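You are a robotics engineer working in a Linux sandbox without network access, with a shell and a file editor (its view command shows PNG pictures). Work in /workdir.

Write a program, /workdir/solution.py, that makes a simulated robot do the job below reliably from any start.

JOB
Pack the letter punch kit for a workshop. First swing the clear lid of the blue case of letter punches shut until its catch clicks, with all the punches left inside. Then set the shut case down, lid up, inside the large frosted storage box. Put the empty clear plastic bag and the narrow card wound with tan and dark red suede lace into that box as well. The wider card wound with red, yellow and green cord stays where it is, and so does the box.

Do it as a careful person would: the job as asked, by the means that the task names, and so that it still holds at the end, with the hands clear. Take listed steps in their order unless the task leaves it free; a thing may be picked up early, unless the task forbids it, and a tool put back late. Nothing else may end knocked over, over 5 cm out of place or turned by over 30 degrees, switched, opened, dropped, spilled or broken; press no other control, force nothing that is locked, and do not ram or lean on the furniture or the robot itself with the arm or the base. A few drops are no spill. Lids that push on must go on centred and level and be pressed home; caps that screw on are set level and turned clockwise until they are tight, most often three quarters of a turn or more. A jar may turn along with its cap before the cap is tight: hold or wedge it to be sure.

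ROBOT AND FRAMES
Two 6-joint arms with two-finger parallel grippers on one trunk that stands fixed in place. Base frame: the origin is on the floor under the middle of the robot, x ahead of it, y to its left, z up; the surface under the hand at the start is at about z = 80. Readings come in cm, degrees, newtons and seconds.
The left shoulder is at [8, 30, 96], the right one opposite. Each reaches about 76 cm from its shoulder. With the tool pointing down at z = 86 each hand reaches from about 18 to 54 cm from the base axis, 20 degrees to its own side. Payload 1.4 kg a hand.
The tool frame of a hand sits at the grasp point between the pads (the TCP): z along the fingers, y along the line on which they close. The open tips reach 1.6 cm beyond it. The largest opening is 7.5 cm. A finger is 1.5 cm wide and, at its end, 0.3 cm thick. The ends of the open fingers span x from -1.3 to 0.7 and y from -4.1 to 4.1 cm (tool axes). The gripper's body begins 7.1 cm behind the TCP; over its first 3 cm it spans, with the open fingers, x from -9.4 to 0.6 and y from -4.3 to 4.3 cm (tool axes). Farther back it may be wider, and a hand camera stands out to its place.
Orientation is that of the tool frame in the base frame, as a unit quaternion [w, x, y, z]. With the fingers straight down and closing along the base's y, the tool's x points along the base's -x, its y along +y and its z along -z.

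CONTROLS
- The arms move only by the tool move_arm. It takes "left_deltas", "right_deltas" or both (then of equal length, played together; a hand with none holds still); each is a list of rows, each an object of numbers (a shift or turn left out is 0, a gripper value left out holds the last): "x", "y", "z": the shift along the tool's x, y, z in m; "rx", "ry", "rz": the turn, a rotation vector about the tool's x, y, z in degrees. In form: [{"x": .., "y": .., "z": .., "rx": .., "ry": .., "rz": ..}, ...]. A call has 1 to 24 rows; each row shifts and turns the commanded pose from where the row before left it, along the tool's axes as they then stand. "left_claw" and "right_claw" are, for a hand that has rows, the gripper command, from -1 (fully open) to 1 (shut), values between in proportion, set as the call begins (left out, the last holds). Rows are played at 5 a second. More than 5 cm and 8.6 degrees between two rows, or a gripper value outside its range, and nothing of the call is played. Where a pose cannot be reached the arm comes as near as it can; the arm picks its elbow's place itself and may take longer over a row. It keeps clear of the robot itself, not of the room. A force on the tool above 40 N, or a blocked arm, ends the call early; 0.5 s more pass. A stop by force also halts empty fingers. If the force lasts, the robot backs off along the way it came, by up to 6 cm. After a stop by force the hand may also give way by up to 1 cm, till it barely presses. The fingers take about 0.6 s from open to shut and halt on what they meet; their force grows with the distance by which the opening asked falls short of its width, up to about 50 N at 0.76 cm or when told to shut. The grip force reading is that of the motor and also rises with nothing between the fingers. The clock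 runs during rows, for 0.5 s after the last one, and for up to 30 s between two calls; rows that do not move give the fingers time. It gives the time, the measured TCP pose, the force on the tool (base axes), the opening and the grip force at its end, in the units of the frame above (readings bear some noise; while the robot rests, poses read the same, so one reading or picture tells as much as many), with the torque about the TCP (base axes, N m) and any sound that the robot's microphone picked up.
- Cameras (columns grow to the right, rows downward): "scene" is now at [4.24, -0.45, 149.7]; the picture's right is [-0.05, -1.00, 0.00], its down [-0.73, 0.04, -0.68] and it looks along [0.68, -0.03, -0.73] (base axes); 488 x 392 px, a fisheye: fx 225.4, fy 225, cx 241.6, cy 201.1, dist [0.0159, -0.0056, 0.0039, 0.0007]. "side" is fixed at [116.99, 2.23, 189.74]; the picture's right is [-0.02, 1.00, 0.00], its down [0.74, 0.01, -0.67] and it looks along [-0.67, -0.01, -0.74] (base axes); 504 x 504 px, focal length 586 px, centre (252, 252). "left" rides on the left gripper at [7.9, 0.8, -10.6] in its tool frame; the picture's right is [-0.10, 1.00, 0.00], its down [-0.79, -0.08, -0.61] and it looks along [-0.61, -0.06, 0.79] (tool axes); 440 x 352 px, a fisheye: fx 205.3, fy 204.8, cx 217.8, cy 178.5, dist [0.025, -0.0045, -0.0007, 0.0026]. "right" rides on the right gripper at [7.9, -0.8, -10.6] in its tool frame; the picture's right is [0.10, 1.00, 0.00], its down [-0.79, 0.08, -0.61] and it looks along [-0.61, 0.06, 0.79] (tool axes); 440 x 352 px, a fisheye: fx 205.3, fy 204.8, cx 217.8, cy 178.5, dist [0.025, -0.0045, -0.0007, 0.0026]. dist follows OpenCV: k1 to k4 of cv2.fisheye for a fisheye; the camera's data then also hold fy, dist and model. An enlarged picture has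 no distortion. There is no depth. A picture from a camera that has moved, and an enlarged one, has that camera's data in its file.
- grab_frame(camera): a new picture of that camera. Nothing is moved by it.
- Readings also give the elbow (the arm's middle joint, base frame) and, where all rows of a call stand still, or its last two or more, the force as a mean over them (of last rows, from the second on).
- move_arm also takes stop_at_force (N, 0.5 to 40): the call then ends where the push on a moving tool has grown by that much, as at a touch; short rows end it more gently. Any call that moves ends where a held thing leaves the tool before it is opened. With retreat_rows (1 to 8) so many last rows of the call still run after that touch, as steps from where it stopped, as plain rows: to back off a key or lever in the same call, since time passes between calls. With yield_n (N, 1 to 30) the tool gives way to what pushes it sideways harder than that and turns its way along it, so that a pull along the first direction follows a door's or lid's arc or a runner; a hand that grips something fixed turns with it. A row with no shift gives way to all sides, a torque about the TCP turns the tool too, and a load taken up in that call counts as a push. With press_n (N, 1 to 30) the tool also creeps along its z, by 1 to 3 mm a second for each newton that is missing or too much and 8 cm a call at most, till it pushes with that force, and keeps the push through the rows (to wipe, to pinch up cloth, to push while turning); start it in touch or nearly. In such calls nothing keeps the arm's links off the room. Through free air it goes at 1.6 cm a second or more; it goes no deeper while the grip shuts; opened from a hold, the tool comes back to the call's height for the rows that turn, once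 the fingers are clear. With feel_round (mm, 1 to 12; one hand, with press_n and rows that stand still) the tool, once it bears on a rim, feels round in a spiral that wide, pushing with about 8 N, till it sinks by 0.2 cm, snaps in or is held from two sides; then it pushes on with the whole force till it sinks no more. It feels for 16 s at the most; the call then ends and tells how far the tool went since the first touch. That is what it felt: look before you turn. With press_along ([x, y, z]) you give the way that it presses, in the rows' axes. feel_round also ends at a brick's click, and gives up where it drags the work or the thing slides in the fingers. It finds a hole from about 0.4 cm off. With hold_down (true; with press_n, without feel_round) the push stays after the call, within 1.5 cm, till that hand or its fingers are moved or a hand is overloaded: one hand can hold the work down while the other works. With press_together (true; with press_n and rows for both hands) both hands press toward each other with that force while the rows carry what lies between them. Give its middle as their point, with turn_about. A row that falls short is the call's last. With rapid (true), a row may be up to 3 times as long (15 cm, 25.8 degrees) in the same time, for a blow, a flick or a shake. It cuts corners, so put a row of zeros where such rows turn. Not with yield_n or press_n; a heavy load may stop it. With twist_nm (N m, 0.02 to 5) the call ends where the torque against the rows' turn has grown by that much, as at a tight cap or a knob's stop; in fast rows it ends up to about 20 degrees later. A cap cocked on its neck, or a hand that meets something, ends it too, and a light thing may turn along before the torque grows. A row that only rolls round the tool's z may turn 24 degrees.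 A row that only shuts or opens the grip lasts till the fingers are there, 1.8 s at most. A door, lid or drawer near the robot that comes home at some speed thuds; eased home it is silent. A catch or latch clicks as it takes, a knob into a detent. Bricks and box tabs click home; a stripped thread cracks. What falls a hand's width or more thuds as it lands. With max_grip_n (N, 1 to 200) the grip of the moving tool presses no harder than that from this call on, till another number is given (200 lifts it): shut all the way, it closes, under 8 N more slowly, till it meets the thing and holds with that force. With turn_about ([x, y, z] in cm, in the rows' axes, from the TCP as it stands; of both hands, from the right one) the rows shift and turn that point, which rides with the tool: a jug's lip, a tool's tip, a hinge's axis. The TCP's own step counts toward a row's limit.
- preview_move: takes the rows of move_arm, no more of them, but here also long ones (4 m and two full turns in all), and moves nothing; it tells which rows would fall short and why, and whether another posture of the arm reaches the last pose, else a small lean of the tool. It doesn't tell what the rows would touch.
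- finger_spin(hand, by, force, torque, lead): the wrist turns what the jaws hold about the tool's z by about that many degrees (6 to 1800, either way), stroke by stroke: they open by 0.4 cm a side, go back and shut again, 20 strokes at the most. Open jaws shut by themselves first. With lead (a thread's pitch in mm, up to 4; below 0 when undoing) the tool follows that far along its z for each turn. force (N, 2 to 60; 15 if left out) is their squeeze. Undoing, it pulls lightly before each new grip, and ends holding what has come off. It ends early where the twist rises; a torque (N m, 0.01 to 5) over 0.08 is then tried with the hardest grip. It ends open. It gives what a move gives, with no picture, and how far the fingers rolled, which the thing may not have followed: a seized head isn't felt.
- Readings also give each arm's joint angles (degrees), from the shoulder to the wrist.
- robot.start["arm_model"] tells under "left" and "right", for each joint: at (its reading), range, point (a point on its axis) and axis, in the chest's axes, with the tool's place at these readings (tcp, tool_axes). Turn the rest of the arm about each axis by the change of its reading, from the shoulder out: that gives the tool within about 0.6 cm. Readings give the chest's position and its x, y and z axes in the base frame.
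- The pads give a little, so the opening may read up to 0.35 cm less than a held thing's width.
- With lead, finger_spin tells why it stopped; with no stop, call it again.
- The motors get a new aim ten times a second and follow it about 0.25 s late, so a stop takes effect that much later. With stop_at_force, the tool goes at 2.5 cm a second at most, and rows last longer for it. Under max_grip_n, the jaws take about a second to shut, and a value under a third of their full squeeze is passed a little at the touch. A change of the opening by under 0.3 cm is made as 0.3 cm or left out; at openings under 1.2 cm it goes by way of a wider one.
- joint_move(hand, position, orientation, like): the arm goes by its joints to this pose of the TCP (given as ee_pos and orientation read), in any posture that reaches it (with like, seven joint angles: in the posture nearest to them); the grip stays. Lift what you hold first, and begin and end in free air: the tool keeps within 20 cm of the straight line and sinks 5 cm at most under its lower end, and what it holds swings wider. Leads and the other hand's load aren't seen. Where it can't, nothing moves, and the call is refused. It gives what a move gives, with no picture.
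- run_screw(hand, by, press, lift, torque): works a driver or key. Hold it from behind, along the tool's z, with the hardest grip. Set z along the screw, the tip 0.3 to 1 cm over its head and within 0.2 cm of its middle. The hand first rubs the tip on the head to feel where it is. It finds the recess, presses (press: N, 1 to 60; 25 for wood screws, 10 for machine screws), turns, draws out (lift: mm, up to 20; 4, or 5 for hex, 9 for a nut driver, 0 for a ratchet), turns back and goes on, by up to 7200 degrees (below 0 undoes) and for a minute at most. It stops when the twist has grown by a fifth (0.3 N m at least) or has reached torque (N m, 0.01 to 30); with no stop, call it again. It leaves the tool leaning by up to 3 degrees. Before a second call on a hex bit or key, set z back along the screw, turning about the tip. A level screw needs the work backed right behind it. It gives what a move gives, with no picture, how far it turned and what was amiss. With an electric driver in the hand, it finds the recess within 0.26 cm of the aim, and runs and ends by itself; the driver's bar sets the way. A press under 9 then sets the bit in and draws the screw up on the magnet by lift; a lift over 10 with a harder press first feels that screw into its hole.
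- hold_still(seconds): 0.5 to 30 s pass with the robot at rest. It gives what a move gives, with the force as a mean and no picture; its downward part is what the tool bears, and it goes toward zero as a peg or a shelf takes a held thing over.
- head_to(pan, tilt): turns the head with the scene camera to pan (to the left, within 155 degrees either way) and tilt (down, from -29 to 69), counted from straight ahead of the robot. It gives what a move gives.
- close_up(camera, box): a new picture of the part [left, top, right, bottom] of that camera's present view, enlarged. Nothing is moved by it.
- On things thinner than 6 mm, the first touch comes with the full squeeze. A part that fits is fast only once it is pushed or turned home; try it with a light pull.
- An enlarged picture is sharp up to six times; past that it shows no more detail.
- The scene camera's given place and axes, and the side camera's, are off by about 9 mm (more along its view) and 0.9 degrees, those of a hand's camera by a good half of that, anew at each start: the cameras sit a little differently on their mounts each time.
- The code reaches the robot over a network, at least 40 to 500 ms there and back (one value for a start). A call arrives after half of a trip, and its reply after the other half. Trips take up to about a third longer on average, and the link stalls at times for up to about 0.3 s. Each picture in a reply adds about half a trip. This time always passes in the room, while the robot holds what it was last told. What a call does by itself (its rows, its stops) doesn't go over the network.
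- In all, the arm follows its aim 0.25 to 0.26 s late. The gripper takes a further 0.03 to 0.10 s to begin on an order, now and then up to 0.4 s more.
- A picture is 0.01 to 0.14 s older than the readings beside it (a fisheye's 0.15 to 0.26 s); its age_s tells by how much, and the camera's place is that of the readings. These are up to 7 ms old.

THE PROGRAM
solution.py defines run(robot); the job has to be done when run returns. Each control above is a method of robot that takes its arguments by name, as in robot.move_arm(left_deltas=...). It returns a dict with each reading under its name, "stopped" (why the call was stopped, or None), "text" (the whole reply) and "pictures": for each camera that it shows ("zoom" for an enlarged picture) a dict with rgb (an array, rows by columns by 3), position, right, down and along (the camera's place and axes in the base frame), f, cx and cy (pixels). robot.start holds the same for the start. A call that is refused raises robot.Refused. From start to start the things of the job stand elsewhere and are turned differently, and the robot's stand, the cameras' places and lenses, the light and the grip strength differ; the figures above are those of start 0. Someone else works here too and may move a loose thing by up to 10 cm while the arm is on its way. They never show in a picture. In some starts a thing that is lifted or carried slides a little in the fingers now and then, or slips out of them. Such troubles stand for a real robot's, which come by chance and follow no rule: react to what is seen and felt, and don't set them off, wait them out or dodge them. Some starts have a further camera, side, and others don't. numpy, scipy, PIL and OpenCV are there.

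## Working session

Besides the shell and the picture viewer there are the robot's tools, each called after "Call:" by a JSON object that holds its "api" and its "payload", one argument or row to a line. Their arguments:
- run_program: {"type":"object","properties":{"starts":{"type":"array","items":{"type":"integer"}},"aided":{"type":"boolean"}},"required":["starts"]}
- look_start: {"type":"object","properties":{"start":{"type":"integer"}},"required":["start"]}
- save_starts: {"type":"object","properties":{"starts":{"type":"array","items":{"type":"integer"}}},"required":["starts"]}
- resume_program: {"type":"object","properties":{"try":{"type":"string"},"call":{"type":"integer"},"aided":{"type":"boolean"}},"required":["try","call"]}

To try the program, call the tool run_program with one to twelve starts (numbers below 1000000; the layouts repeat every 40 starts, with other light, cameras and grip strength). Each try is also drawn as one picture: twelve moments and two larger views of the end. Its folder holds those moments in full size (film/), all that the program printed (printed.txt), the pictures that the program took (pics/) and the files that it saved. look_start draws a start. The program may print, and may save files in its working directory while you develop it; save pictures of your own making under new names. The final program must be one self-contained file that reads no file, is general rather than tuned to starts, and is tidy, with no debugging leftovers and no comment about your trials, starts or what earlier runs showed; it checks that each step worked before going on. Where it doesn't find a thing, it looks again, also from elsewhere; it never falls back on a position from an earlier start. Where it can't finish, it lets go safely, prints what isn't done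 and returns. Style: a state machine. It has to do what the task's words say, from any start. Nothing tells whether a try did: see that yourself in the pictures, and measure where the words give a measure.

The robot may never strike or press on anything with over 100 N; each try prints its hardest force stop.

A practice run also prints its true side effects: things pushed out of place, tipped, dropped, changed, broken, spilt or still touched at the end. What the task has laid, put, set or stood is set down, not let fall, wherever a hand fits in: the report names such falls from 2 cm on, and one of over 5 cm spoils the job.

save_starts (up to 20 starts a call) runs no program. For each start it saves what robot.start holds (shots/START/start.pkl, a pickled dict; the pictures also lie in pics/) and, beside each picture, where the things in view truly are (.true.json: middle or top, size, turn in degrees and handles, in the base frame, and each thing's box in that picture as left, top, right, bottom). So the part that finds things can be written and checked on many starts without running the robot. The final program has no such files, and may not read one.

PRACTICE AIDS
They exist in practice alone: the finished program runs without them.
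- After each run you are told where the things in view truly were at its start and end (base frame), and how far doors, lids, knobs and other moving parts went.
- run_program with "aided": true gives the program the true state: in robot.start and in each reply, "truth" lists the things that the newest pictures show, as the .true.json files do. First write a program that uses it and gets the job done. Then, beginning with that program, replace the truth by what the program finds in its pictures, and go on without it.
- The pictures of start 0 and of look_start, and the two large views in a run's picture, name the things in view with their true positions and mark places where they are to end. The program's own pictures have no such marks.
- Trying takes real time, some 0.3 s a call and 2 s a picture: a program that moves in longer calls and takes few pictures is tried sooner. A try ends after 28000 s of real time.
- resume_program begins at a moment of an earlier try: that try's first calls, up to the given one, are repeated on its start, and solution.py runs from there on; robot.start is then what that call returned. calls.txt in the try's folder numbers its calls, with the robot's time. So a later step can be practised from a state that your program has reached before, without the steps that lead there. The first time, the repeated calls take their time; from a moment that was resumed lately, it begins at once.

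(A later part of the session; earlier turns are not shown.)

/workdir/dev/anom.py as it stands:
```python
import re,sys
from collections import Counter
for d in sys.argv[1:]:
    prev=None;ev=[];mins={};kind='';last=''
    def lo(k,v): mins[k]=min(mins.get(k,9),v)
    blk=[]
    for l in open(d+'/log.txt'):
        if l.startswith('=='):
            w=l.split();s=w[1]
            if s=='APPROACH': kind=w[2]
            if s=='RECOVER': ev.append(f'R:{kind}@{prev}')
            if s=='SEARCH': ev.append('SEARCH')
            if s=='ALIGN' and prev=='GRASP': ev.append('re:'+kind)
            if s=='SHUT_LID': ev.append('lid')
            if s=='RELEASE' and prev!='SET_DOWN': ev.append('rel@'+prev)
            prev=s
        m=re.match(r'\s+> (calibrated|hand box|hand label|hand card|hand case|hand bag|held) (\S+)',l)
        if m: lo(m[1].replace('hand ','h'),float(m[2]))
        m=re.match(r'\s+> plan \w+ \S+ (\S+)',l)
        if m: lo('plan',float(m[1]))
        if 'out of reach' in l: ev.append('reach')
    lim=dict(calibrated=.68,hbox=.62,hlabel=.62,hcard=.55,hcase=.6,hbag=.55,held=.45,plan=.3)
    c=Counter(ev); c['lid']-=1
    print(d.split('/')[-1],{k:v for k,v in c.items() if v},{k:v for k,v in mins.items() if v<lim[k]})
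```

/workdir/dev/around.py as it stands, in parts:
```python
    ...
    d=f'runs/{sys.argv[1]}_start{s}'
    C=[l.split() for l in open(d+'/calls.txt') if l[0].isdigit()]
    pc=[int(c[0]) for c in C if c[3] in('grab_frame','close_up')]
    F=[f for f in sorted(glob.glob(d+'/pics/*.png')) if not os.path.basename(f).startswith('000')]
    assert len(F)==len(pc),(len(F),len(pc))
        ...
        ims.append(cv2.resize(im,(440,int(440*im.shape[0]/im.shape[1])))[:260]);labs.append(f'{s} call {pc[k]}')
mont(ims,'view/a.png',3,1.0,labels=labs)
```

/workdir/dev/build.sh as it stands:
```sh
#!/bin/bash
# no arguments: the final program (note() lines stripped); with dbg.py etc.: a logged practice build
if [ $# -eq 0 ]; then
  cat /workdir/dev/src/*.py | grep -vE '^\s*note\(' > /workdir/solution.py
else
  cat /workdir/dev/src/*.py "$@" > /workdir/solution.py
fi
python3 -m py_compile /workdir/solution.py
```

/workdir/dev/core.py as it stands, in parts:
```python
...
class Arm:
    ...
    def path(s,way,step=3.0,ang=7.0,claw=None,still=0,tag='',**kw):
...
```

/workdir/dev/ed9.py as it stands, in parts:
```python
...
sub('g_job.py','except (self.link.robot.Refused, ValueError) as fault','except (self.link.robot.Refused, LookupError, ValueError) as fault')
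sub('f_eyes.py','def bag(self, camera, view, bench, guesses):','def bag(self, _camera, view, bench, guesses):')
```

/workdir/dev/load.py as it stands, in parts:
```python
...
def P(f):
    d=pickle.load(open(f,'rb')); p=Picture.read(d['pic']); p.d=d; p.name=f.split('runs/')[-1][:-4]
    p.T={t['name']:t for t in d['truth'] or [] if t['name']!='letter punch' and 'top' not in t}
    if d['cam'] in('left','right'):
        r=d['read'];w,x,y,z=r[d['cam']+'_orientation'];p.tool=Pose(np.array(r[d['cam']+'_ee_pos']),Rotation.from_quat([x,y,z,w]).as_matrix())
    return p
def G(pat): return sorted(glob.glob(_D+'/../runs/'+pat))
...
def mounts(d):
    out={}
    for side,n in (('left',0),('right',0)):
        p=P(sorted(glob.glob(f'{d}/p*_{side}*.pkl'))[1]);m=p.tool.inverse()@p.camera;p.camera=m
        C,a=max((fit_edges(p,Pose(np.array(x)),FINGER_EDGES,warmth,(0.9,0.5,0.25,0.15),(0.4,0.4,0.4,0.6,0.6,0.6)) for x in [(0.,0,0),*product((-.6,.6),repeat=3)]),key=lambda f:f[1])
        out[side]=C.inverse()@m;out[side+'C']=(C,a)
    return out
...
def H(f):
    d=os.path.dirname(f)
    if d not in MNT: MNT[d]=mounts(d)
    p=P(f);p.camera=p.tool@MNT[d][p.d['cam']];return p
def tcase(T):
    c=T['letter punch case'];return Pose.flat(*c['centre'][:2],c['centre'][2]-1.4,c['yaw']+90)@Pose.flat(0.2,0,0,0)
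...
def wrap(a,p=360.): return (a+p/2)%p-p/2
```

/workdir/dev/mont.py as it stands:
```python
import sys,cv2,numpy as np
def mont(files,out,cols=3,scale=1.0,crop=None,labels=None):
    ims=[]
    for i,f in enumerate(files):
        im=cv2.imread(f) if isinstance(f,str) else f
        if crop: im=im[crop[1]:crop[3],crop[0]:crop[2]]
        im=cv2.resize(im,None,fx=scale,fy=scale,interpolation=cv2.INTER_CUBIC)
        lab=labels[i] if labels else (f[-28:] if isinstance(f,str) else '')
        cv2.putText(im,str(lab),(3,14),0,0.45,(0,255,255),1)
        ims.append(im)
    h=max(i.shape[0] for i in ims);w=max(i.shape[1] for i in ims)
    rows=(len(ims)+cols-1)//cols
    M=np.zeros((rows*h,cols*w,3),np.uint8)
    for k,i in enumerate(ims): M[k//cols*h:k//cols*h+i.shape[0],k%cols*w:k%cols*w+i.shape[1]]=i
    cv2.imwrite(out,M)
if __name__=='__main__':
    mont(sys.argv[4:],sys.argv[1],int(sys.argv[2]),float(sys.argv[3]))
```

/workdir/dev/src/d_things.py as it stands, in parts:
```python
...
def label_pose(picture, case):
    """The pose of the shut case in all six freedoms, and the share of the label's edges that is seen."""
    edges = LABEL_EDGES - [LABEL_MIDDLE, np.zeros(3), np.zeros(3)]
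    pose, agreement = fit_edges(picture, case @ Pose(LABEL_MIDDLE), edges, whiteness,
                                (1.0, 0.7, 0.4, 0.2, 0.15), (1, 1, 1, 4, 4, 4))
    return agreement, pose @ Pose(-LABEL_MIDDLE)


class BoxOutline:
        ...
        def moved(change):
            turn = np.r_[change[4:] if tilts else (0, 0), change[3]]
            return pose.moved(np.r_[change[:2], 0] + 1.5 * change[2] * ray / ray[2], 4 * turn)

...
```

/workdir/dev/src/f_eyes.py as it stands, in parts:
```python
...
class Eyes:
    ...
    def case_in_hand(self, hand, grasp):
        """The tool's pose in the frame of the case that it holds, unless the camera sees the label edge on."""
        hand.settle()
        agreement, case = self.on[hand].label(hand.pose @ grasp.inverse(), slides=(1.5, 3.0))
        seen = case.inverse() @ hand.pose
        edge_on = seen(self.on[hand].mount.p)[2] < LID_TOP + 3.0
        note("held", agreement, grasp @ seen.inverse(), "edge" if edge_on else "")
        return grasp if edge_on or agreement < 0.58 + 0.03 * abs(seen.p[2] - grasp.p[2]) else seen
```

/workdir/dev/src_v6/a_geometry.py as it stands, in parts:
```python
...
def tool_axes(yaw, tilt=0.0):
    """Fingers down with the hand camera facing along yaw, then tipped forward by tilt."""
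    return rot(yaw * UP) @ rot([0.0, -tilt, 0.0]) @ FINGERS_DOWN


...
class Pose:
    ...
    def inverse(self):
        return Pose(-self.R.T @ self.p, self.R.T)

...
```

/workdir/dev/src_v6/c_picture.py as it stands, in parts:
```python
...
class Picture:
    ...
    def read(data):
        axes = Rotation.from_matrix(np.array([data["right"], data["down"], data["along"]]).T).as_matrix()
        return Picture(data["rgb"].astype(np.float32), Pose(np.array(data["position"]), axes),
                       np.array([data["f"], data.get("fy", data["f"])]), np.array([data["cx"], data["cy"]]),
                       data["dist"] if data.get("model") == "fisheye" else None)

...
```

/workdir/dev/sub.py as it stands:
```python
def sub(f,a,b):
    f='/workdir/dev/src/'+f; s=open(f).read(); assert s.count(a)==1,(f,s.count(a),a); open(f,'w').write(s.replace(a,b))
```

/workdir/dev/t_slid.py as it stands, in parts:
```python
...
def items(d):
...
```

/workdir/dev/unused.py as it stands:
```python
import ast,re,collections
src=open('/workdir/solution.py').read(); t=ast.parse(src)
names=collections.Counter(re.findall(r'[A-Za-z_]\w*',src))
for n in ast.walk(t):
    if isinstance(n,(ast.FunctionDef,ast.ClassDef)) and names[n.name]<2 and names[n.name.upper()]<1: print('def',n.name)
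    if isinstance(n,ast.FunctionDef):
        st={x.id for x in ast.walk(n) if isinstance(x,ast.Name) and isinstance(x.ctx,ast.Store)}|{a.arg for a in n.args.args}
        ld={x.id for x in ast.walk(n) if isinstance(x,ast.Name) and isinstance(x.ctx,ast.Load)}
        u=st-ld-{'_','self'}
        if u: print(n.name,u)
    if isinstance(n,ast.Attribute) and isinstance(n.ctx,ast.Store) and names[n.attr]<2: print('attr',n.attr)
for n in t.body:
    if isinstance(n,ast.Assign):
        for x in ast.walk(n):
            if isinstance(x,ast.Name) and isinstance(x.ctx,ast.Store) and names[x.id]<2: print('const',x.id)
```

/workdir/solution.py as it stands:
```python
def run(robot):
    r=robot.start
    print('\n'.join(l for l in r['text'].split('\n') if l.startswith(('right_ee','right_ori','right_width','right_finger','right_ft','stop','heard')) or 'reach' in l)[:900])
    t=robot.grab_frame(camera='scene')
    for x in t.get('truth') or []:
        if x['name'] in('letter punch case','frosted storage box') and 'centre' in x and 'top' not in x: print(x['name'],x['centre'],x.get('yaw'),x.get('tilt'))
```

```bash
cd /workdir/dev; ./build.sh; sed -n '58,104p' ../runs/040_start242/calls.txt | awk '{printf "%s:%s ",$1,$4}'; echo; cat > t_242.py <<'EOF'
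from load import *
from PIL import Image
d='../runs/040_start242';M=mounts('../runs/042_start242')['right']
q=P(sorted(glob.glob('../runs/042_start242/p*_right*.pkl'))[1]);N=q.tool.inverse()@q.camera
C=[l.split() for l in open(d+'/calls.txt') if l[0].isdigit()]
pc=[int(c[0]) for c in C if c[3] in('grab_frame','close_up')]
F=[f for f in sorted(glob.glob(d+'/pics/*.png')) if not os.path.basename(f).startswith('000')]
ims=[]
for c,f in zip(pc,F):
    if not 55<=c<=100: continue
    j=json.load(open(f[:-4]+'.json'));j['rgb']=np.array(Image.open(f).convert('RGB'));p=Picture.read(j)
    if p.camera.p[2]>140: continue
    tool=p.camera@N.inverse();p.camera=tool@M
    tilt=np.degrees(np.arccos(-tool.R[2,2]))
    out=[]
    for z in (2.6,4.1,5.6):
        g=Pose(np.array([0,0,z]),tool_axes(-90,25))
        a,case=label_pose(p,tool@g.inverse());s=case.inverse()@tool
        out.append((round(a,2),s.p.round(1).tolist(),round(np.degrees(np.arccos(-s.R[2,2])))))
    print(c,tool.p.round(1),round(tilt),p.rgb.shape,out)
    im=cv2.imread(f);im=cv2.resize(im,(330,int(330*im.shape[0]/im.shape[1])));o=np.zeros((330,330,3),np.uint8);o[:len(im)]=im[:330];cv2.putText(o,str(c),(4,20),0,.7,(0,0,255),2);ims.append(o)
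ims+=[ims[0]*0]*(-len(ims)%4)
cv2.imwrite('view/a.png',np.vstack([np.hstack(ims[i:i+4]) for i in range(0,len(ims),4)]))
EOF
python3 t_242.py; grep -E "APPROACH case|held|grasped" ../runs/042_start242/log.txt | head -14 | cut -c1-150
```

```text
58:close_up 59:move_arm 60:hold_still 61:close_up 62:move_arm 63:hold_still 64:close_up 65:move_arm 66:move_arm 67:move_arm 68:move_arm 69:move_arm 70:move_arm 71:move_arm 72:move_arm 73:hold_still 74:close_up 75:move_arm 76:close_up 77:hold_still 78:close_up 79:move_arm 80:move_arm 81:hold_still 82:close_up 83:move_arm 84:move_arm 85:move_arm 86:hold_still 87:move_arm 88:hold_still 89:close_up 90:move_arm 91:hold_still 92:close_up 93:move_arm 94:move_arm 95:hold_still 96:close_up 97:move_arm 98:move_arm 99:move_arm 100:move_arm 101:move_arm 102:move_arm 103:move_arm 104:move_arm 
55 [43.4  4.7 92.3] 23 (440, 440, 3) [(0.08, [-0.0, 1.1, 3.3], 23), (0.22, [-0.1, 1.6, 5.1], 16), (0.27, [-0.2, 0.3, 5.1], 16)]
58 [43.5  5.1 90.1] 23 (440, 440, 3) [(0.13, [-1.0, 2.5, 3.2], 21), (0.2, [-0.0, 0.6, 4.3], 19), (0.29, [-0.0, -0.2, 4.4], 19)]
61 [43.3  5.4 88.8] 23 (440, 440, 3) [(0.17, [-0.9, 1.7, 2.4], 16), (0.33, [0.1, 0.8, 4.6], 23), (0.39, [-0.4, -0.4, 5.5], 29)]
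64 [42.9  5.5 87.6] 23 (440, 440, 3) [(0.33, [-0.4, 3.6, 3.7], 15), (0.36, [0.1, 0.5, 4.4], 21), (0.29, [0.2, 1.7, 6.0], 23)]
74 [42.   4.6 98.2] 27 (440, 440, 3) [(0.36, [0.2, -0.6, 2.7], 28), (0.38, [0.7, 0.5, 3.1], 24), (0.28, [-0.1, -0.7, 5.3], 25)]
78 [ 40.1 -22.1 100.4] 23 (440, 440, 3) [(0.26, [0.0, -0.7, 2.4], 26), (0.25, [-0.2, -0.3, 3.1], 19), (0.39, [0.4, -0.7, 5.4], 25)]
82 [ 39.5 -23.5  86.5] 25 (440, 440, 3) [(0.3, [-0.3, -0.5, 1.9], 22), (0.39, [0.4, 0.4, 3.8], 27), (0.29, [0.2, 1.1, 6.7], 19)]
89 [ 40.4 -20.6  98.2] 25 (440, 440, 3) [(0.22, [0.1, -0.4, 2.5], 25), (0.26, [-0.3, -0.5, 3.3], 23), (0.3, [0.0, 0.4, 5.9], 25)]
92 [42.5  4.2 97.5] 29 (440, 440, 3) [(0.25, [0.1, 1.2, 2.4], 20), (0.37, [0.3, 0.7, 3.6], 24), (0.34, [0.2, 0.3, 5.9], 24)]
96 [43.1  5.6 88.1] 25 (440, 440, 3) [(0.37, [0.2, 0.6, 2.8], 25), (0.41, [0.5, 1.2, 3.1], 21), (0.28, [0.0, 0.4, 5.8], 25)]
== APPROACH case right src [42.5  3.  80. ] 0 tgt [ 41.2 -36.5  80.3] 179 box tilt 25
   > grasped [-0.29  0.12  2.65]
   > held 0.64 <-0.01 0.22 -0.06 y-0.2 t[0.5 0.5]> edge
   > held 0.66 <0.03 0.20 -0.03 y-0.2 t[ 0.8 -0.1]> edge
   > held 0.78 <0.01 0.22 -0.05 y-0.2 t[0.8 0.2]> edge
   > grasped [-0.08  0.06  1.75]
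   > grasped [ 0.31 -0.4   2.19]
   > grasped [-0.28 -1.05  2.23]
   > grasped [ 0.09 -1.95  1.82]
[261] t=517.9 right rows=15 p=[37.27, 2.6, 91.08] lag=[0. 0. 0.] [0. 0. 0.] F=[-0.7, -0.6, -3.0] w=4.33 g=0.0 stopped in row 8 (right hand): the held 
   > grasped [ 0.19 -1.    1.89]
```

View /workdir/dev/view/a.png

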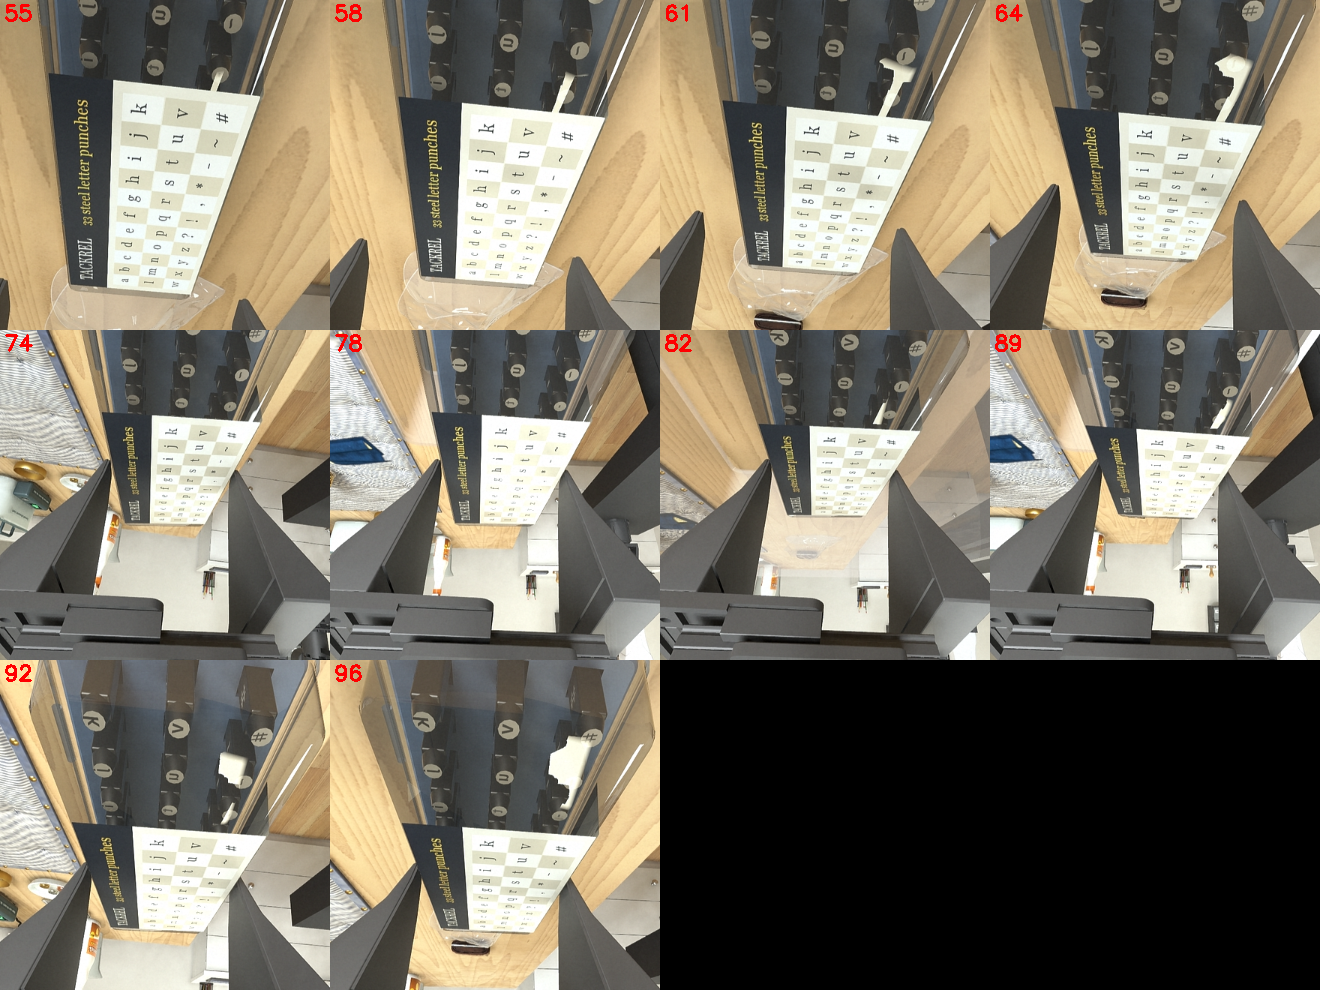

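```bash
cd /workdir/dev; sed -i 's/tool_axes(-90,25)/tool_axes(90,25)/' t_242.py; python3 t_242.py
```

```text
55 [43.4  4.7 92.3] 23 (440, 440, 3) [(0.0, [0.0, 0.0, 2.6], 25), (0.11, [-0.5, 0.8, 4.0], 24), (0.19, [0.2, -1.4, 6.6], 26)]
58 [43.5  5.1 90.1] 23 (440, 440, 3) [(0.09, [-0.1, -0.3, 3.1], 24), (0.29, [0.1, -1.3, 4.6], 30), (0.26, [0.1, -0.2, 5.9], 20)]
61 [43.3  5.4 88.8] 23 (440, 440, 3) [(0.22, [-0.2, -1.5, 3.4], 26), (0.21, [-0.1, -1.0, 3.9], 14), (0.25, [0.1, -0.6, 5.8], 25)]
64 [42.9  5.5 87.6] 23 (440, 440, 3) [(0.31, [0.3, -1.1, 2.7], 21), (0.39, [0.4, -0.1, 4.2], 22), (0.59, [-0.1, -2.1, 7.4], 24)]
74 [42.   4.6 98.2] 27 (440, 440, 3) [(0.23, [-0.0, -2.2, 3.0], 22), (0.27, [0.2, -1.2, 4.0], 12), (0.59, [0.1, -0.6, 6.4], 22)]
78 [ 40.1 -22.1 100.4] 23 (440, 440, 3) [(0.39, [-0.2, -1.3, 2.6], 18), (0.24, [0.1, -0.5, 3.9], 17), (0.61, [0.1, -0.5, 6.3], 22)]
82 [ 39.5 -23.5  86.5] 25 (440, 440, 3) [(0.4, [-0.2, -0.3, 2.4], 22), (0.36, [-0.1, -2.0, 5.2], 24), (0.41, [0.1, 0.1, 6.1], 21)]
89 [ 40.4 -20.6  98.2] 25 (440, 440, 3) [(0.29, [-0.2, -1.6, 2.6], 18), (0.31, [-0.1, -0.6, 3.7], 20), (0.8, [-0.0, 0.3, 6.3], 28)]
92 [42.5  4.2 97.5] 29 (440, 440, 3) [(0.27, [-0.5, -1.8, 3.0], 21), (0.23, [0.2, -1.0, 4.0], 17), (0.41, [0.1, 0.1, 6.0], 23)]
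96 [43.1  5.6 88.1] 25 (440, 440, 3) [(0.26, [-0.0, -1.5, 2.1], 15), (0.27, [0.2, -2.5, 5.3], 17), (0.46, [0.0, -0.1, 6.1], 21)]
```

```bash
cd /workdir/dev; cat t_slid.py; sed -n '68,86p' ../runs/036_start238/calls.txt | awk '{printf "%s:%s:%s ",$1,$2,$4}'; echo; sed -e "s/040_start242/036_start238/; s/042_start242/038_start238/g; s/55<=c<=100/66<=c<=84/" t_242.py > t_238c.py; python3 t_238c.py; sed -i 's/tool_axes(90,25)/tool_axes(-90,20)/' t_238c.py; python3 t_238c.py; grep -E "APPROACH case" ../runs/038_start238/log.txt
```

```text
from load import *
import re,sys
from multiprocessing import Pool
def items(d):
    out=[];tilt=g=None;last=None
    for l in open(d+'/log.txt'):
        m=re.match(r'== APPROACH case (\w+) .*tilt (-?\d+)',l)
        if m: side,tilt=m[1],float(m[2])
        m=re.match(r'\s+> grasped \[(.*)\]',l)
        if m: g=np.array(m[1].split(),float); first=True
        m=re.match(r'\[(\d+)\] pic (\w+)',l)
        if m: last=f'{d}/p{int(m[1]):03d}_{m[2]}.pkl'
        m=re.match(r'\s+> held (\S+)',l)
        if m: out.append((last,tilt,g,float(m[1]),first)); first=False
    return out
def job(it):
    f,tilt,g,a0,first=it
    if not os.path.exists(f): return None
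    p=H(f)
    if 'letter punch case' not in p.T: return None
    tc=tcase(p.T)
    gs=[Pose(np.r_[0,g[1:]],tool_axes(y,tilt)) for y in (90,-90)]
    grasp=min(gs,key=lambda G:abs(wrap((p.tool@G.inverse()).yaw-tc.yaw)))
    guess=p.tool@grasp.inverse()
    res=[]
    for dz in (0,1.2,2.4,3.6):
        a,pose=label_pose(p,guess@Pose(-dz*UP))
        res.append((round(a,2),round((guess.inverse()@pose).p[2],1),round((guess.inverse()@pose).p[1],1),round((guess.inverse()@pose).slope)))
    return p.name,tilt,a0,round((guess.inverse()@tc).p[2],1),res,first
if __name__=='__main__':
    its=[i for d in G('02[2-6]_*') if os.path.exists(d+'/log.txt') for i in items(d)]
    R=[r for r in Pool(2).map(job,its,8) if r]
    pickle.dump(R,open('/tmp/slid.pkl','wb'))
    for r in R:
        best=max(r[4]); 
        if best[1]<-0.7 or r[3]<-1.5 or best[0]<0.55: print(r[0][4:],*r[1:4],[tuple(map(float,x)) for x in r[4]])
    print(len(R))
68:146.4:close_up 69:148.4:move_arm 70:150.1:hold_still 71:150.5:close_up 72:152.5:move_arm 73:154.3:move_arm 74:156.1:move_arm 75:157.8:move_arm 76:159.6:move_arm 77:161.1:move_arm 78:163.4:move_arm 79:167.2:move_arm 80:168.8:move_arm 81:170.3:hold_still 82:170.8:close_up 83:173.7:move_arm 84:175.7:hold_still 85:178.0:move_arm 86:180.4:move_arm 
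68 [48.5  1.3 88.7] 37 (440, 440, 3) [(0.19, [0.1, -0.3, 2.8], 29), (0.18, [-0.3, -0.2, 3.9], 20), (0.36, [-0.1, -1.8, 7.2], 24)]
71 [48.4  1.3 88. ] 37 (440, 440, 3) [(0.26, [-0.1, -1.0, 2.7], 24), (0.3, [-0.1, -0.2, 4.3], 26), (0.43, [0.1, -1.4, 6.9], 21)]
82 [47.5  0.5 97.8] 36 (440, 440, 3) [(0.33, [0.1, -0.6, 2.7], 26), (0.47, [-0.2, 0.5, 4.0], 24), (0.36, [-0.5, 0.0, 5.9], 23)]
68 [48.5  1.3 88.7] 37 (440, 440, 3) [(0.22, [0.0, 0.1, 2.8], 14), (0.4, [0.1, 0.6, 4.6], 17), (0.32, [0.2, 0.8, 5.4], 21)]
71 [48.4  1.3 88. ] 37 (440, 440, 3) [(0.2, [-0.0, 1.2, 2.4], 5), (0.38, [0.2, 0.8, 4.2], 19), (0.29, [0.2, -0.3, 5.6], 16)]
82 [47.5  0.5 97.8] 36 (440, 440, 3) [(0.25, [-0.0, 1.6, 3.0], 15), (0.32, [0.0, -0.2, 4.1], 23), (0.34, [0.0, -1.4, 4.8], 24)]
== APPROACH case right src [48.8  1.8 80. ] -1 tgt [ 51.9 -25.2  80.3] -9 box tilt 30
```

View /workdir/dev/view/a.png

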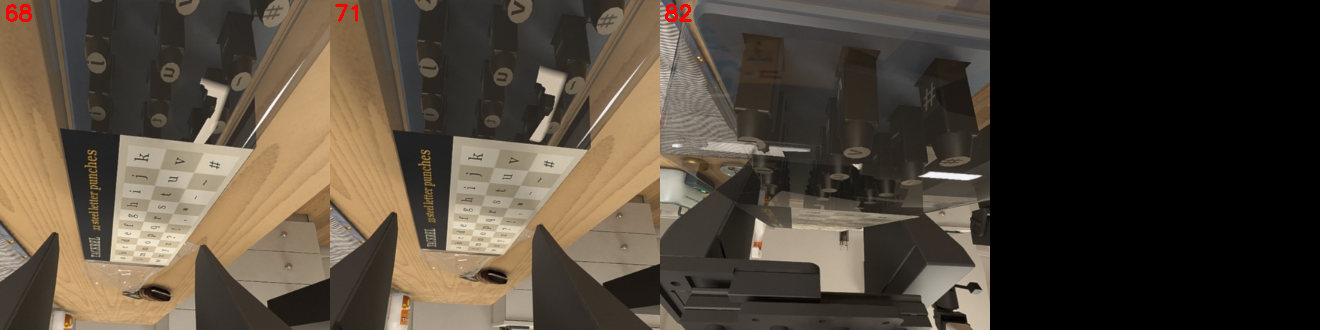

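```bash
cd /workdir/dev; cat > t_slid2.py <<'EOF'
from t_slid import *
def job2(it):
    f,tilt,g,a0,first=it
    if not os.path.exists(f): return None
    p=H(f)
    if 'letter punch case' not in p.T: return None
    tc=tcase(p.T)
    gs=[Pose(np.r_[0,g[1:]],tool_axes(y,tilt)) for y in (90,-90)]
    grasp=min(gs,key=lambda G:abs(wrap((p.tool@G.inverse()).yaw-tc.yaw)))
    case=p.tool@grasp.inverse()
    ray=case(LABEL_MIDDLE)-p.camera.p
    shifts=[k*ray/np.linalg.norm(ray) for k in (0,-1.8,1.8)]+[-s*case.R[:,2] for s in (1.5,3.0,4.0)]
    res=[]
    for s in shifts:
        a,pose=label_pose(p,case.moved(s));seen=pose.inverse()@p.tool
        res.append((a,seen.p[2]-grasp.p[2],(pose.inverse()(p.camera.p))[2]-LID_TOP))
    true=(p.tool.p[2]-tc.p[2])-grasp.p[2]
    return p.name,tilt,true,np.array(res),first,p.d['read'][p.d['cam']+'_width']
if __name__=='__main__':
    its=[i for d in G('02[0-9]_*')+G('03[789]_*')+G('042_*') if os.path.exists(d+'/log.txt') for i in items(d)]
    R=[r for r in Pool(2).map(job2,its,8) if r]
    pickle.dump(R,open('/tmp/slid2.pkl','wb'));print(len(R))
EOF
time python3 t_slid2.py
```

```text
383
real	1m37.255s
user	3m5.465s
sys	0m1.080s
```

```bash
cd /workdir/dev; cat > t_slid3.py <<'EOF'
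import pickle,numpy as np
R=pickle.load(open('/tmp/slid2.pkl','rb'))
print('true slide percentiles',np.percentile([r[2] for r in R],[1,10,50,90,95,99]).round(1))
for name,tilt,true,res,first,w in R:
    k=np.argmax(res[:5,0]+0.05*(np.arange(5)==0));a,dz,h=res[k]
    k6=np.argmax(res[:,0]+0.05*(np.arange(6)==0))
    near=res[np.abs(res[:,1])<1.2,0];near=near.max() if len(near) else 0
    if true>1.6 or dz>1.2 or res[k6,1]>1.2:
        print(name[4:26].ljust(22),int(tilt),'true %.1f'%true,'w %.2f'%w,'| best %.2f dz %.1f h %.1f'%(a,dz,h),'near %.2f'%near,'| +4: %.2f dz %.1f'%tuple(res[k6,:2]),'ACC' if h>=3 and a>=0.58+0.03*abs(dz) else '','first' if first else '')
EOF
python3 t_slid3.py
```

```text
true slide percentiles [-0.6 -0.1  0.2  0.8  1.2  4.1]
start124/p071_left     15 true 2.4 w 7.19 | best 0.74 dz 2.2 h 7.9 near 0.33 | +4: 0.74 dz 2.2 ACC first
start124/p074_left     15 true 2.4 w 7.19 | best 0.84 dz 2.2 h 7.9 near 0.45 | +4: 0.84 dz 2.2 ACC 
start124/p078_left     15 true 2.4 w 7.16 | best 0.84 dz 2.2 h 7.9 near 0.00 | +4: 0.86 dz 2.2 ACC 
start124/p087_left     15 true 2.6 w 7.16 | best 0.88 dz 2.2 h 7.9 near 0.43 | +4: 0.88 dz 2.2 ACC 
start124/p090_left     15 true 2.7 w 7.13 | best 0.79 dz 2.4 h 7.5 near 0.35 | +4: 0.79 dz 2.4 ACC 
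start124/p094_left     15 true 2.7 w 7.13 | best 0.89 dz 2.3 h 7.5 near 0.43 | +4: 0.89 dz 2.3 ACC 
start174/p120_left     15 true 3.4 w 7.13 | best 0.80 dz 3.2 h 8.4 near 0.32 | +4: 0.80 dz 3.2 ACC first
start174/p124_left     15 true 3.5 w 7.13 | best 0.79 dz 3.2 h 8.4 near 0.36 | +4: 0.79 dz 3.2 ACC 
start174/p128_left     15 true 3.9 w 7.10 | best 0.84 dz 3.8 h 8.8 near 0.44 | +4: 0.84 dz 3.8 ACC 
start174/p135_left     15 true 4.0 w 7.10 | best 0.79 dz 3.7 h 8.8 near 0.38 | +4: 0.81 dz 3.8 ACC 
start174/p138_left     15 true 4.1 w 7.11 | best 0.78 dz 3.7 h 8.8 near 0.31 | +4: 0.80 dz 3.8 ACC 
start174/p142_left     15 true 4.0 w 7.11 | best 0.74 dz 3.6 h 8.8 near 0.50 | +4: 0.80 dz 3.7 ACC 
start182/p117_right    20 true 4.3 w 7.10 | best 0.76 dz 4.1 h 8.6 near 0.44 | +4: 0.76 dz 4.1 ACC first
start182/p120_right    20 true 4.2 w 7.10 | best 0.81 dz 4.1 h 8.6 near 0.34 | +4: 0.81 dz 4.1 ACC 
start182/p124_right    20 true 4.2 w 7.10 | best 0.80 dz 4.1 h 8.6 near 0.33 | +4: 0.80 dz 4.1 ACC 
start137/p075_left     40 true -0.1 w 7.11 | best 0.45 dz -0.5 h -2.3 near 0.45 | +4: 0.49 dz 4.1  
start253/p168_right    25 true 3.5 w 7.13 | best 0.75 dz 3.2 h 6.9 near 0.43 | +4: 0.75 dz 3.2 ACC first
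start253/p171_right    25 true 3.4 w 7.13 | best 0.77 dz 3.2 h 6.8 near 0.41 | +4: 0.77 dz 3.2 ACC 
start253/p175_right    25 true 3.5 w 7.13 | best 0.77 dz 3.1 h 6.8 near 0.50 | +4: 0.77 dz 3.1 ACC 
```

```bash
cd /workdir/dev; python3 - <<'EOF'
import pickle,numpy as np
R=pickle.load(open('/tmp/slid2.pkl','rb'));n=0;E=[]
for name,tilt,true,res,first,w in R:
    k=np.argmax(res[:5,0]+0.05*(np.arange(5)==0));a,dz,h=res[k]
    old=h>=3 and a>=0.58+0.03*abs(dz);new=h>=3 and a>=0.58-0.02*dz
    if new: E.append(dz-true)
    if old!=new: print(name,old,new,'a %.2f dz %.2f true %.2f'%(a,dz,true))
print(len(E),np.percentile(E,[0,5,50,95,100]).round(2))
from sub import sub
sub('f_eyes.py','''        return grasp if edge_on or agreement < 0.58 + 0.03 * abs(seen.p[2] - grasp.p[2]) else seen
''','''        slide = seen.p[2] - grasp.p[2]
        return grasp if edge_on or agreement < 0.58 - 0.02 * slide else seen
''')
EOF
./build.sh dbg.py
```

```text
020_start92/p150_right False True a 0.58 dz 0.20 true 0.20
021_start117/p174_right False True a 0.58 dz 0.09 true 0.13
022_start117/p135_right False True a 0.60 dz 0.95 true 1.04
023_start132/p096_right False True a 0.58 dz 0.07 true 0.45
025_start157/p085_left False True a 0.58 dz 0.07 true 0.50
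305 [-1.23 -0.55 -0.11  0.25  0.8 ]
```

Call:
{"api": "run_program", "payload": {
  "starts": [253,242,238],
  "aided": true
}}

```text
start 253: the program ran to its end; ended at 824 s after 403 calls; force stops 0; side effects: none; picture: runs/044_start253/film.png
truly, at the start (base frame, cm): punch case lid middle [44.1, 10.0, 85.7], turned to 105.0 degrees (shut 0.0, open 105.0); letter punch case middle [37.3, 10.0, 81.4], turned -90.0 degrees; frosted storage box top [37.5, -20.0, 80.3], turned -90.0 degrees; clear cord bag middle [37.5, 29.0, 81.2]; frosted storage box middle [37.5, -20.0, 85.2], turned -90.0 degrees; suede lace card middle [28.5, 49.0, 81.2], turned 155.0 degrees; letter punch middle [39.5, 17.5, 82.6], turned -90.0 degrees; letter punch middle [37.5, 17.5, 82.6], turned -90.0 degrees; letter punch middle [35.5, 17.5, 82.6], turned -90.0 degrees; letter punch middle [39.5, 16.0, 82.6], turned -90.0 degrees; letter punch middle [37.5, 16.0, 82.6], turned -90.0 degrees; letter punch middle [35.5, 16.0, 82.6], turned -90.0 degrees; letter punch middle [39.5, 14.5, 82.6], turned -90.0 degrees; letter punch middle [37.5, 14.5, 82.6], turned -90.0 degrees; letter punch middle [35.5, 14.5, 82.6], turned -90.0 degrees; letter punch middle [39.5, 13.0, 82.6], turned -90.0 degrees
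truly, at the end (base frame, cm): punch case lid middle [38.3, -13.7, 85.1], turned to -0.0 degrees (shut 0.0, open 105.0); letter punch case middle [38.4, -13.7, 81.8], turned 90.0 degrees; frosted storage box top [37.5, -20.0, 80.3], turned -90.0 degrees; clear cord bag middle [34.0, -28.1, 81.3]; frosted storage box middle [37.5, -20.0, 85.2], turned -90.0 degrees; suede lace card middle [37.7, -28.9, 81.7], turned 175.0 degrees
truly, parts that move: punch case lid turns from 0 (shut) to 105 (open) degrees: 105 at the start, -0 to 105 on the way, -0 at the end; coil winder crank turns from 0 (shut) to 360 (open) degrees: 0 at the start, 0 to 0 on the way, 0 at the end; copper wire reel turns from 0 (shut) to 360 (open) degrees: 0 at the start, 0 to 0 on the way, 0 at the end
The kit is packed.

start 242: the program ran to its end; ended at 531 s after 263 calls; force stops 0; side effects: none; picture: runs/044_start242/film.png
truly, at the start (base frame, cm): punch case lid middle [49.1, 5.0, 85.7], turned to 105.0 degrees (shut 0.0, open 105.0); letter punch case middle [42.3, 5.0, 81.4], turned -90.0 degrees; frosted storage box top [40.8, -27.8, 80.3], turned -91.0 degrees; clear cord bag middle [42.5, 24.0, 81.2]; frosted storage box middle [40.8, -27.8, 85.2], turned -91.0 degrees; suede lace card middle [44.3, 43.9, 81.2], turned -1.0 degrees; letter punch middle [40.5, 12.5, 82.6], turned -90.0 degrees; letter punch middle [42.5, 12.5, 82.6], turned -90.0 degrees; letter punch middle [44.5, 12.5, 82.6], turned -90.0 degrees; letter punch middle [40.5, 11.0, 82.6], turned -90.0 degrees; letter punch middle [42.5, 11.0, 82.6], turned -90.0 degrees; letter punch middle [44.5, 11.0, 82.6], turned -90.0 degrees; letter punch middle [40.5, 9.5, 82.6],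 turned -90.0 degrees; letter punch middle [42.5, 9.5, 82.6], turned -90.0 degrees; letter punch middle [44.5, 9.5, 82.6], turned -90.0 degrees; letter punch middle [40.5, 8.0, 82.6], turned -90.0 degrees
truly, at the end (base frame, cm): punch case lid middle [39.9, -21.3, 85.1], turned to -0.0 degrees (shut 0.0, open 105.0); letter punch case middle [39.8, -21.3, 81.8], turned -90.0 degrees; frosted storage box top [40.8, -27.8, 80.3], turned -91.0 degrees; clear cord bag middle [42.4, -37.8, 80.8]; frosted storage box middle [40.8, -27.8, 85.2], turned -91.0 degrees; suede lace card middle [41.9, -36.8, 81.8], turned 176.0 degrees
truly, parts that move: punch case lid turns from 0 (shut) to 105 (open) degrees: 105 at the start, -0 to 105 on the way, -0 at the end; coil winder crank turns from 0 (shut) to 360 (open) degrees: 0 at the start, 0 to 0 on the way, 0 at the end; copper wire reel turns from 0 (shut) to 360 (open) degrees: 0 at the start, 0 to 0 on the way, 0 at the end; spray bottle trigger turns from 0 (shut) to 20 (open) degrees: -0 at the start, -0 to -0 on the way, -0 at the end; ultrasonic cleaner start key slides from 0 (shut) to 2 (open) mm: -0 at the start, -0 to -0 on the way, -0 at the end
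The kit is packed.

start 238: the program ran to its end; ended at 608 s after 273 calls; force stops 0; side effects: none; picture: runs/044_start238/film.png
truly, at the start (base frame, cm): punch case lid middle [54.1, 0.0, 85.7], turned to 105.0 degrees (shut 0.0, open 105.0); letter punch case middle [47.3, 0.0, 81.4], turned -90.0 degrees; frosted storage box top [48.7, -32.0, 80.3], turned -97.0 degrees; clear cord bag middle [47.5, 19.0, 81.2]; frosted storage box middle [48.7, -32.0, 85.2], turned -97.0 degrees; suede lace card middle [43.7, 38.8, 81.2], turned -39.0 degrees; letter punch middle [45.5, 7.5, 82.6], turned -90.0 degrees; letter punch middle [47.5, 7.5, 82.6], turned -90.0 degrees; letter punch middle [49.5, 7.5, 82.6], turned -90.0 degrees; letter punch middle [45.5, 6.0, 82.6], turned -90.0 degrees; letter punch middle [47.5, 6.0, 82.6], turned -90.0 degrees; letter punch middle [49.5, 6.0, 82.6], turned -90.0 degrees; letter punch middle [45.5, 4.5, 82.6], turned -90.0 degrees; letter punch middle [47.5, 4.5, 82.6], turned -90.0 degrees; letter punch middle [45.5, -7.5, 82.6], turned -90.0 degrees; letter punch middle [49.5, 4.5, 82.6], turned -90.0 degrees
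truly, at the end (base frame, cm): punch case lid middle [49.0, -26.0, 85.1], turned to -0.0 degrees (shut 0.0, open 105.0); letter punch case middle [48.8, -26.1, 81.8], turned -98.0 degrees; frosted storage box top [48.7, -32.0, 80.3], turned -97.0 degrees; clear cord bag middle [48.2, -41.3, 80.8]; frosted storage box middle [48.7, -32.0, 85.2], turned -97.0 degrees; suede lace card middle [47.0, -40.8, 81.8], turned 169.0 degrees
truly, parts that move: punch case lid turns from 0 (shut) to 105 (open) degrees: 105 at the start, -0 to 105 on the way, -0 at the end; coil winder crank turns from 0 (shut) to 360 (open) degrees: 0 at the start, 0 to 0 on the way, 0 at the end; spray bottle trigger turns from 0 (shut) to 20 (open) degrees: -0 at the start, -0 to -0 on the way, -0 at the end; copper wire reel turns from 0 (shut) to 360 (open) degrees: 0 at the start, 0 to 0 on the way, 0 at the end
The kit is packed.
```

```bash
cd /workdir/dev; ls; cat build.sh; ./build.sh; awk 'length>120' ../solution.py; python3 unused.py; grep -n "note(\|truth" ../solution.py | head; wc -l ../solution.py; diff final_v4.py ../solution.py
```

```text
aid.py
anom.py
around.py
b238.pkl
build.sh
cal1.py
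cal2.py
core.py
dbg.py
e1.py
e2.py
e3.py
e4.py
e5.py
e6.py
e7.py
ed1.py
ed2.py
ed3.py
ed4.py
ed5.py
ed6.py
ed7.py
ed8.py
ed9.py
final_v2.py
final_v3.py
final_v4.py
injA.py
injB.py
injC.py
injD.py
lg.sh
load.py
meas.py
mk.sh
mont.py
moved.py
pm.py
reach.py
seq.py
src
src_v1
src_v2
src_v3
src_v4
src_v5
src_v6
sub.py
summ.py
t_223.py
t_238.py
t_238b.py
t_238c.py
t_242.py
t_253.py
t_bagin.py
t_bare.py
t_box.py
t_box0.py
t_box2.py
t_box3.py
t_box4.py
t_box5.py
t_box6.py
t_box7.py
t_bw.py
t_c1.py
t_c2.py
t_c3.py
t_c4.py
t_c5.py
t_c6.py
t_c7.py
t_cal135.py
t_cal2.py
t_cal3.py
t_card.py
t_card0.py
t_card2.py
t_card3.py
t_card4.py
t_card5.py
t_expo.py
t_film.py
t_fing.py
t_fl.py
t_flip.py
t_grasp.py
t_hb0.py
t_hb1.py
t_hb2.py
t_hb3.py
t_hb4.py
t_hb5.py
t_hb6.py
t_hb6r.py
t_hbag.py
t_held.py
t_kin.py
t_l127.py
t_lab2.py
t_lab3.py
t_lab4.py
t_label.py
t_mc.py
t_plan.py
t_plan2.py
t_plan3.py
t_rec.py
t_room.py
t_slid.py
t_slid2.py
t_slid3.py
t_stale.py
t_top.py
t_v.py
unused.py
view
#!/bin/bash
# no arguments: the final program (note() lines stripped); with dbg.py etc.: a logged practice build
if [ $# -eq 0 ]; then
  cat /workdir/dev/src/*.py | grep -vE '^\s*note\(' > /workdir/solution.py
else
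  cat /workdir/dev/src/*.py "$@" > /workdir/solution.py
fi
python3 -m py_compile /workdir/solution.py
def __call__
def __matmul__
bag {'_camera'}
1665 ../solution.py
1231a1232,1233
>             if seen is None and look is SHUT_CASE:  # glare on the clear lid may mislead the pattern, but not the label
>                 _, seen = self.closer_look(hand, look, look.refine(view, guess)[1], True)
1273c1275,1276
<         return grasp if edge_on or agreement < 0.58 + 0.03 * abs(seen.p[2] - grasp.p[2]) else seen
---
>         slide = seen.p[2] - grasp.p[2]
>         return grasp if edge_on or agreement < 0.58 - 0.02 * slide else seen
```

```bash
cd /workdir; ls runs | tail -12; python3 dev/anom.py runs/044_* 2>&1 | tail -40
```

```text
041_start260
041_start261
041_start262
041_start263
042_start242
042_start253
042_start256
042_start258
043_start242
044_start238
044_start242
044_start253
044_start238 {'re:case': 1} {}
044_start242 {} {}
044_start253 {'R:case@LIFT': 1, 'reach': 1, 'R:card@LIFT': 3} {}
```

```bash
cd /workdir; cat dev/anom.py; cat runs/044_start253/printed.txt | cut -c1-220 | head -150
```

```text
import re,sys
from collections import Counter
for d in sys.argv[1:]:
    prev=None;ev=[];mins={};kind='';last=''
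    def lo(k,v): mins[k]=min(mins.get(k,9),v)
    blk=[]
    for l in open(d+'/log.txt'):
        if l.startswith('=='):
            w=l.split();s=w[1]
            if s=='APPROACH': kind=w[2]
            if s=='RECOVER': ev.append(f'R:{kind}@{prev}')
            if s=='SEARCH': ev.append('SEARCH')
            if s=='ALIGN' and prev=='GRASP': ev.append('re:'+kind)
            if s=='SHUT_LID': ev.append('lid')
            if s=='RELEASE' and prev!='SET_DOWN': ev.append('rel@'+prev)
            prev=s
        m=re.match(r'\s+> (calibrated|hand box|hand label|hand card|hand case|hand bag|held) (\S+)',l)
        if m: lo(m[1].replace('hand ','h'),float(m[2]))
        m=re.match(r'\s+> plan \w+ \S+ (\S+)',l)
        if m: lo('plan',float(m[1]))
        if 'out of reach' in l: ev.append('reach')
    lim=dict(calibrated=.68,hbox=.62,hlabel=.62,hcard=.55,hcase=.6,hbag=.55,held=.45,plan=.3)
    c=Counter(ev); c['lid']-=1
    print(d.split('/')[-1],{k:v for k,v in c.items() if v},{k:v for k,v in mins.items() if v<lim[k]})
The kit is packed.
```

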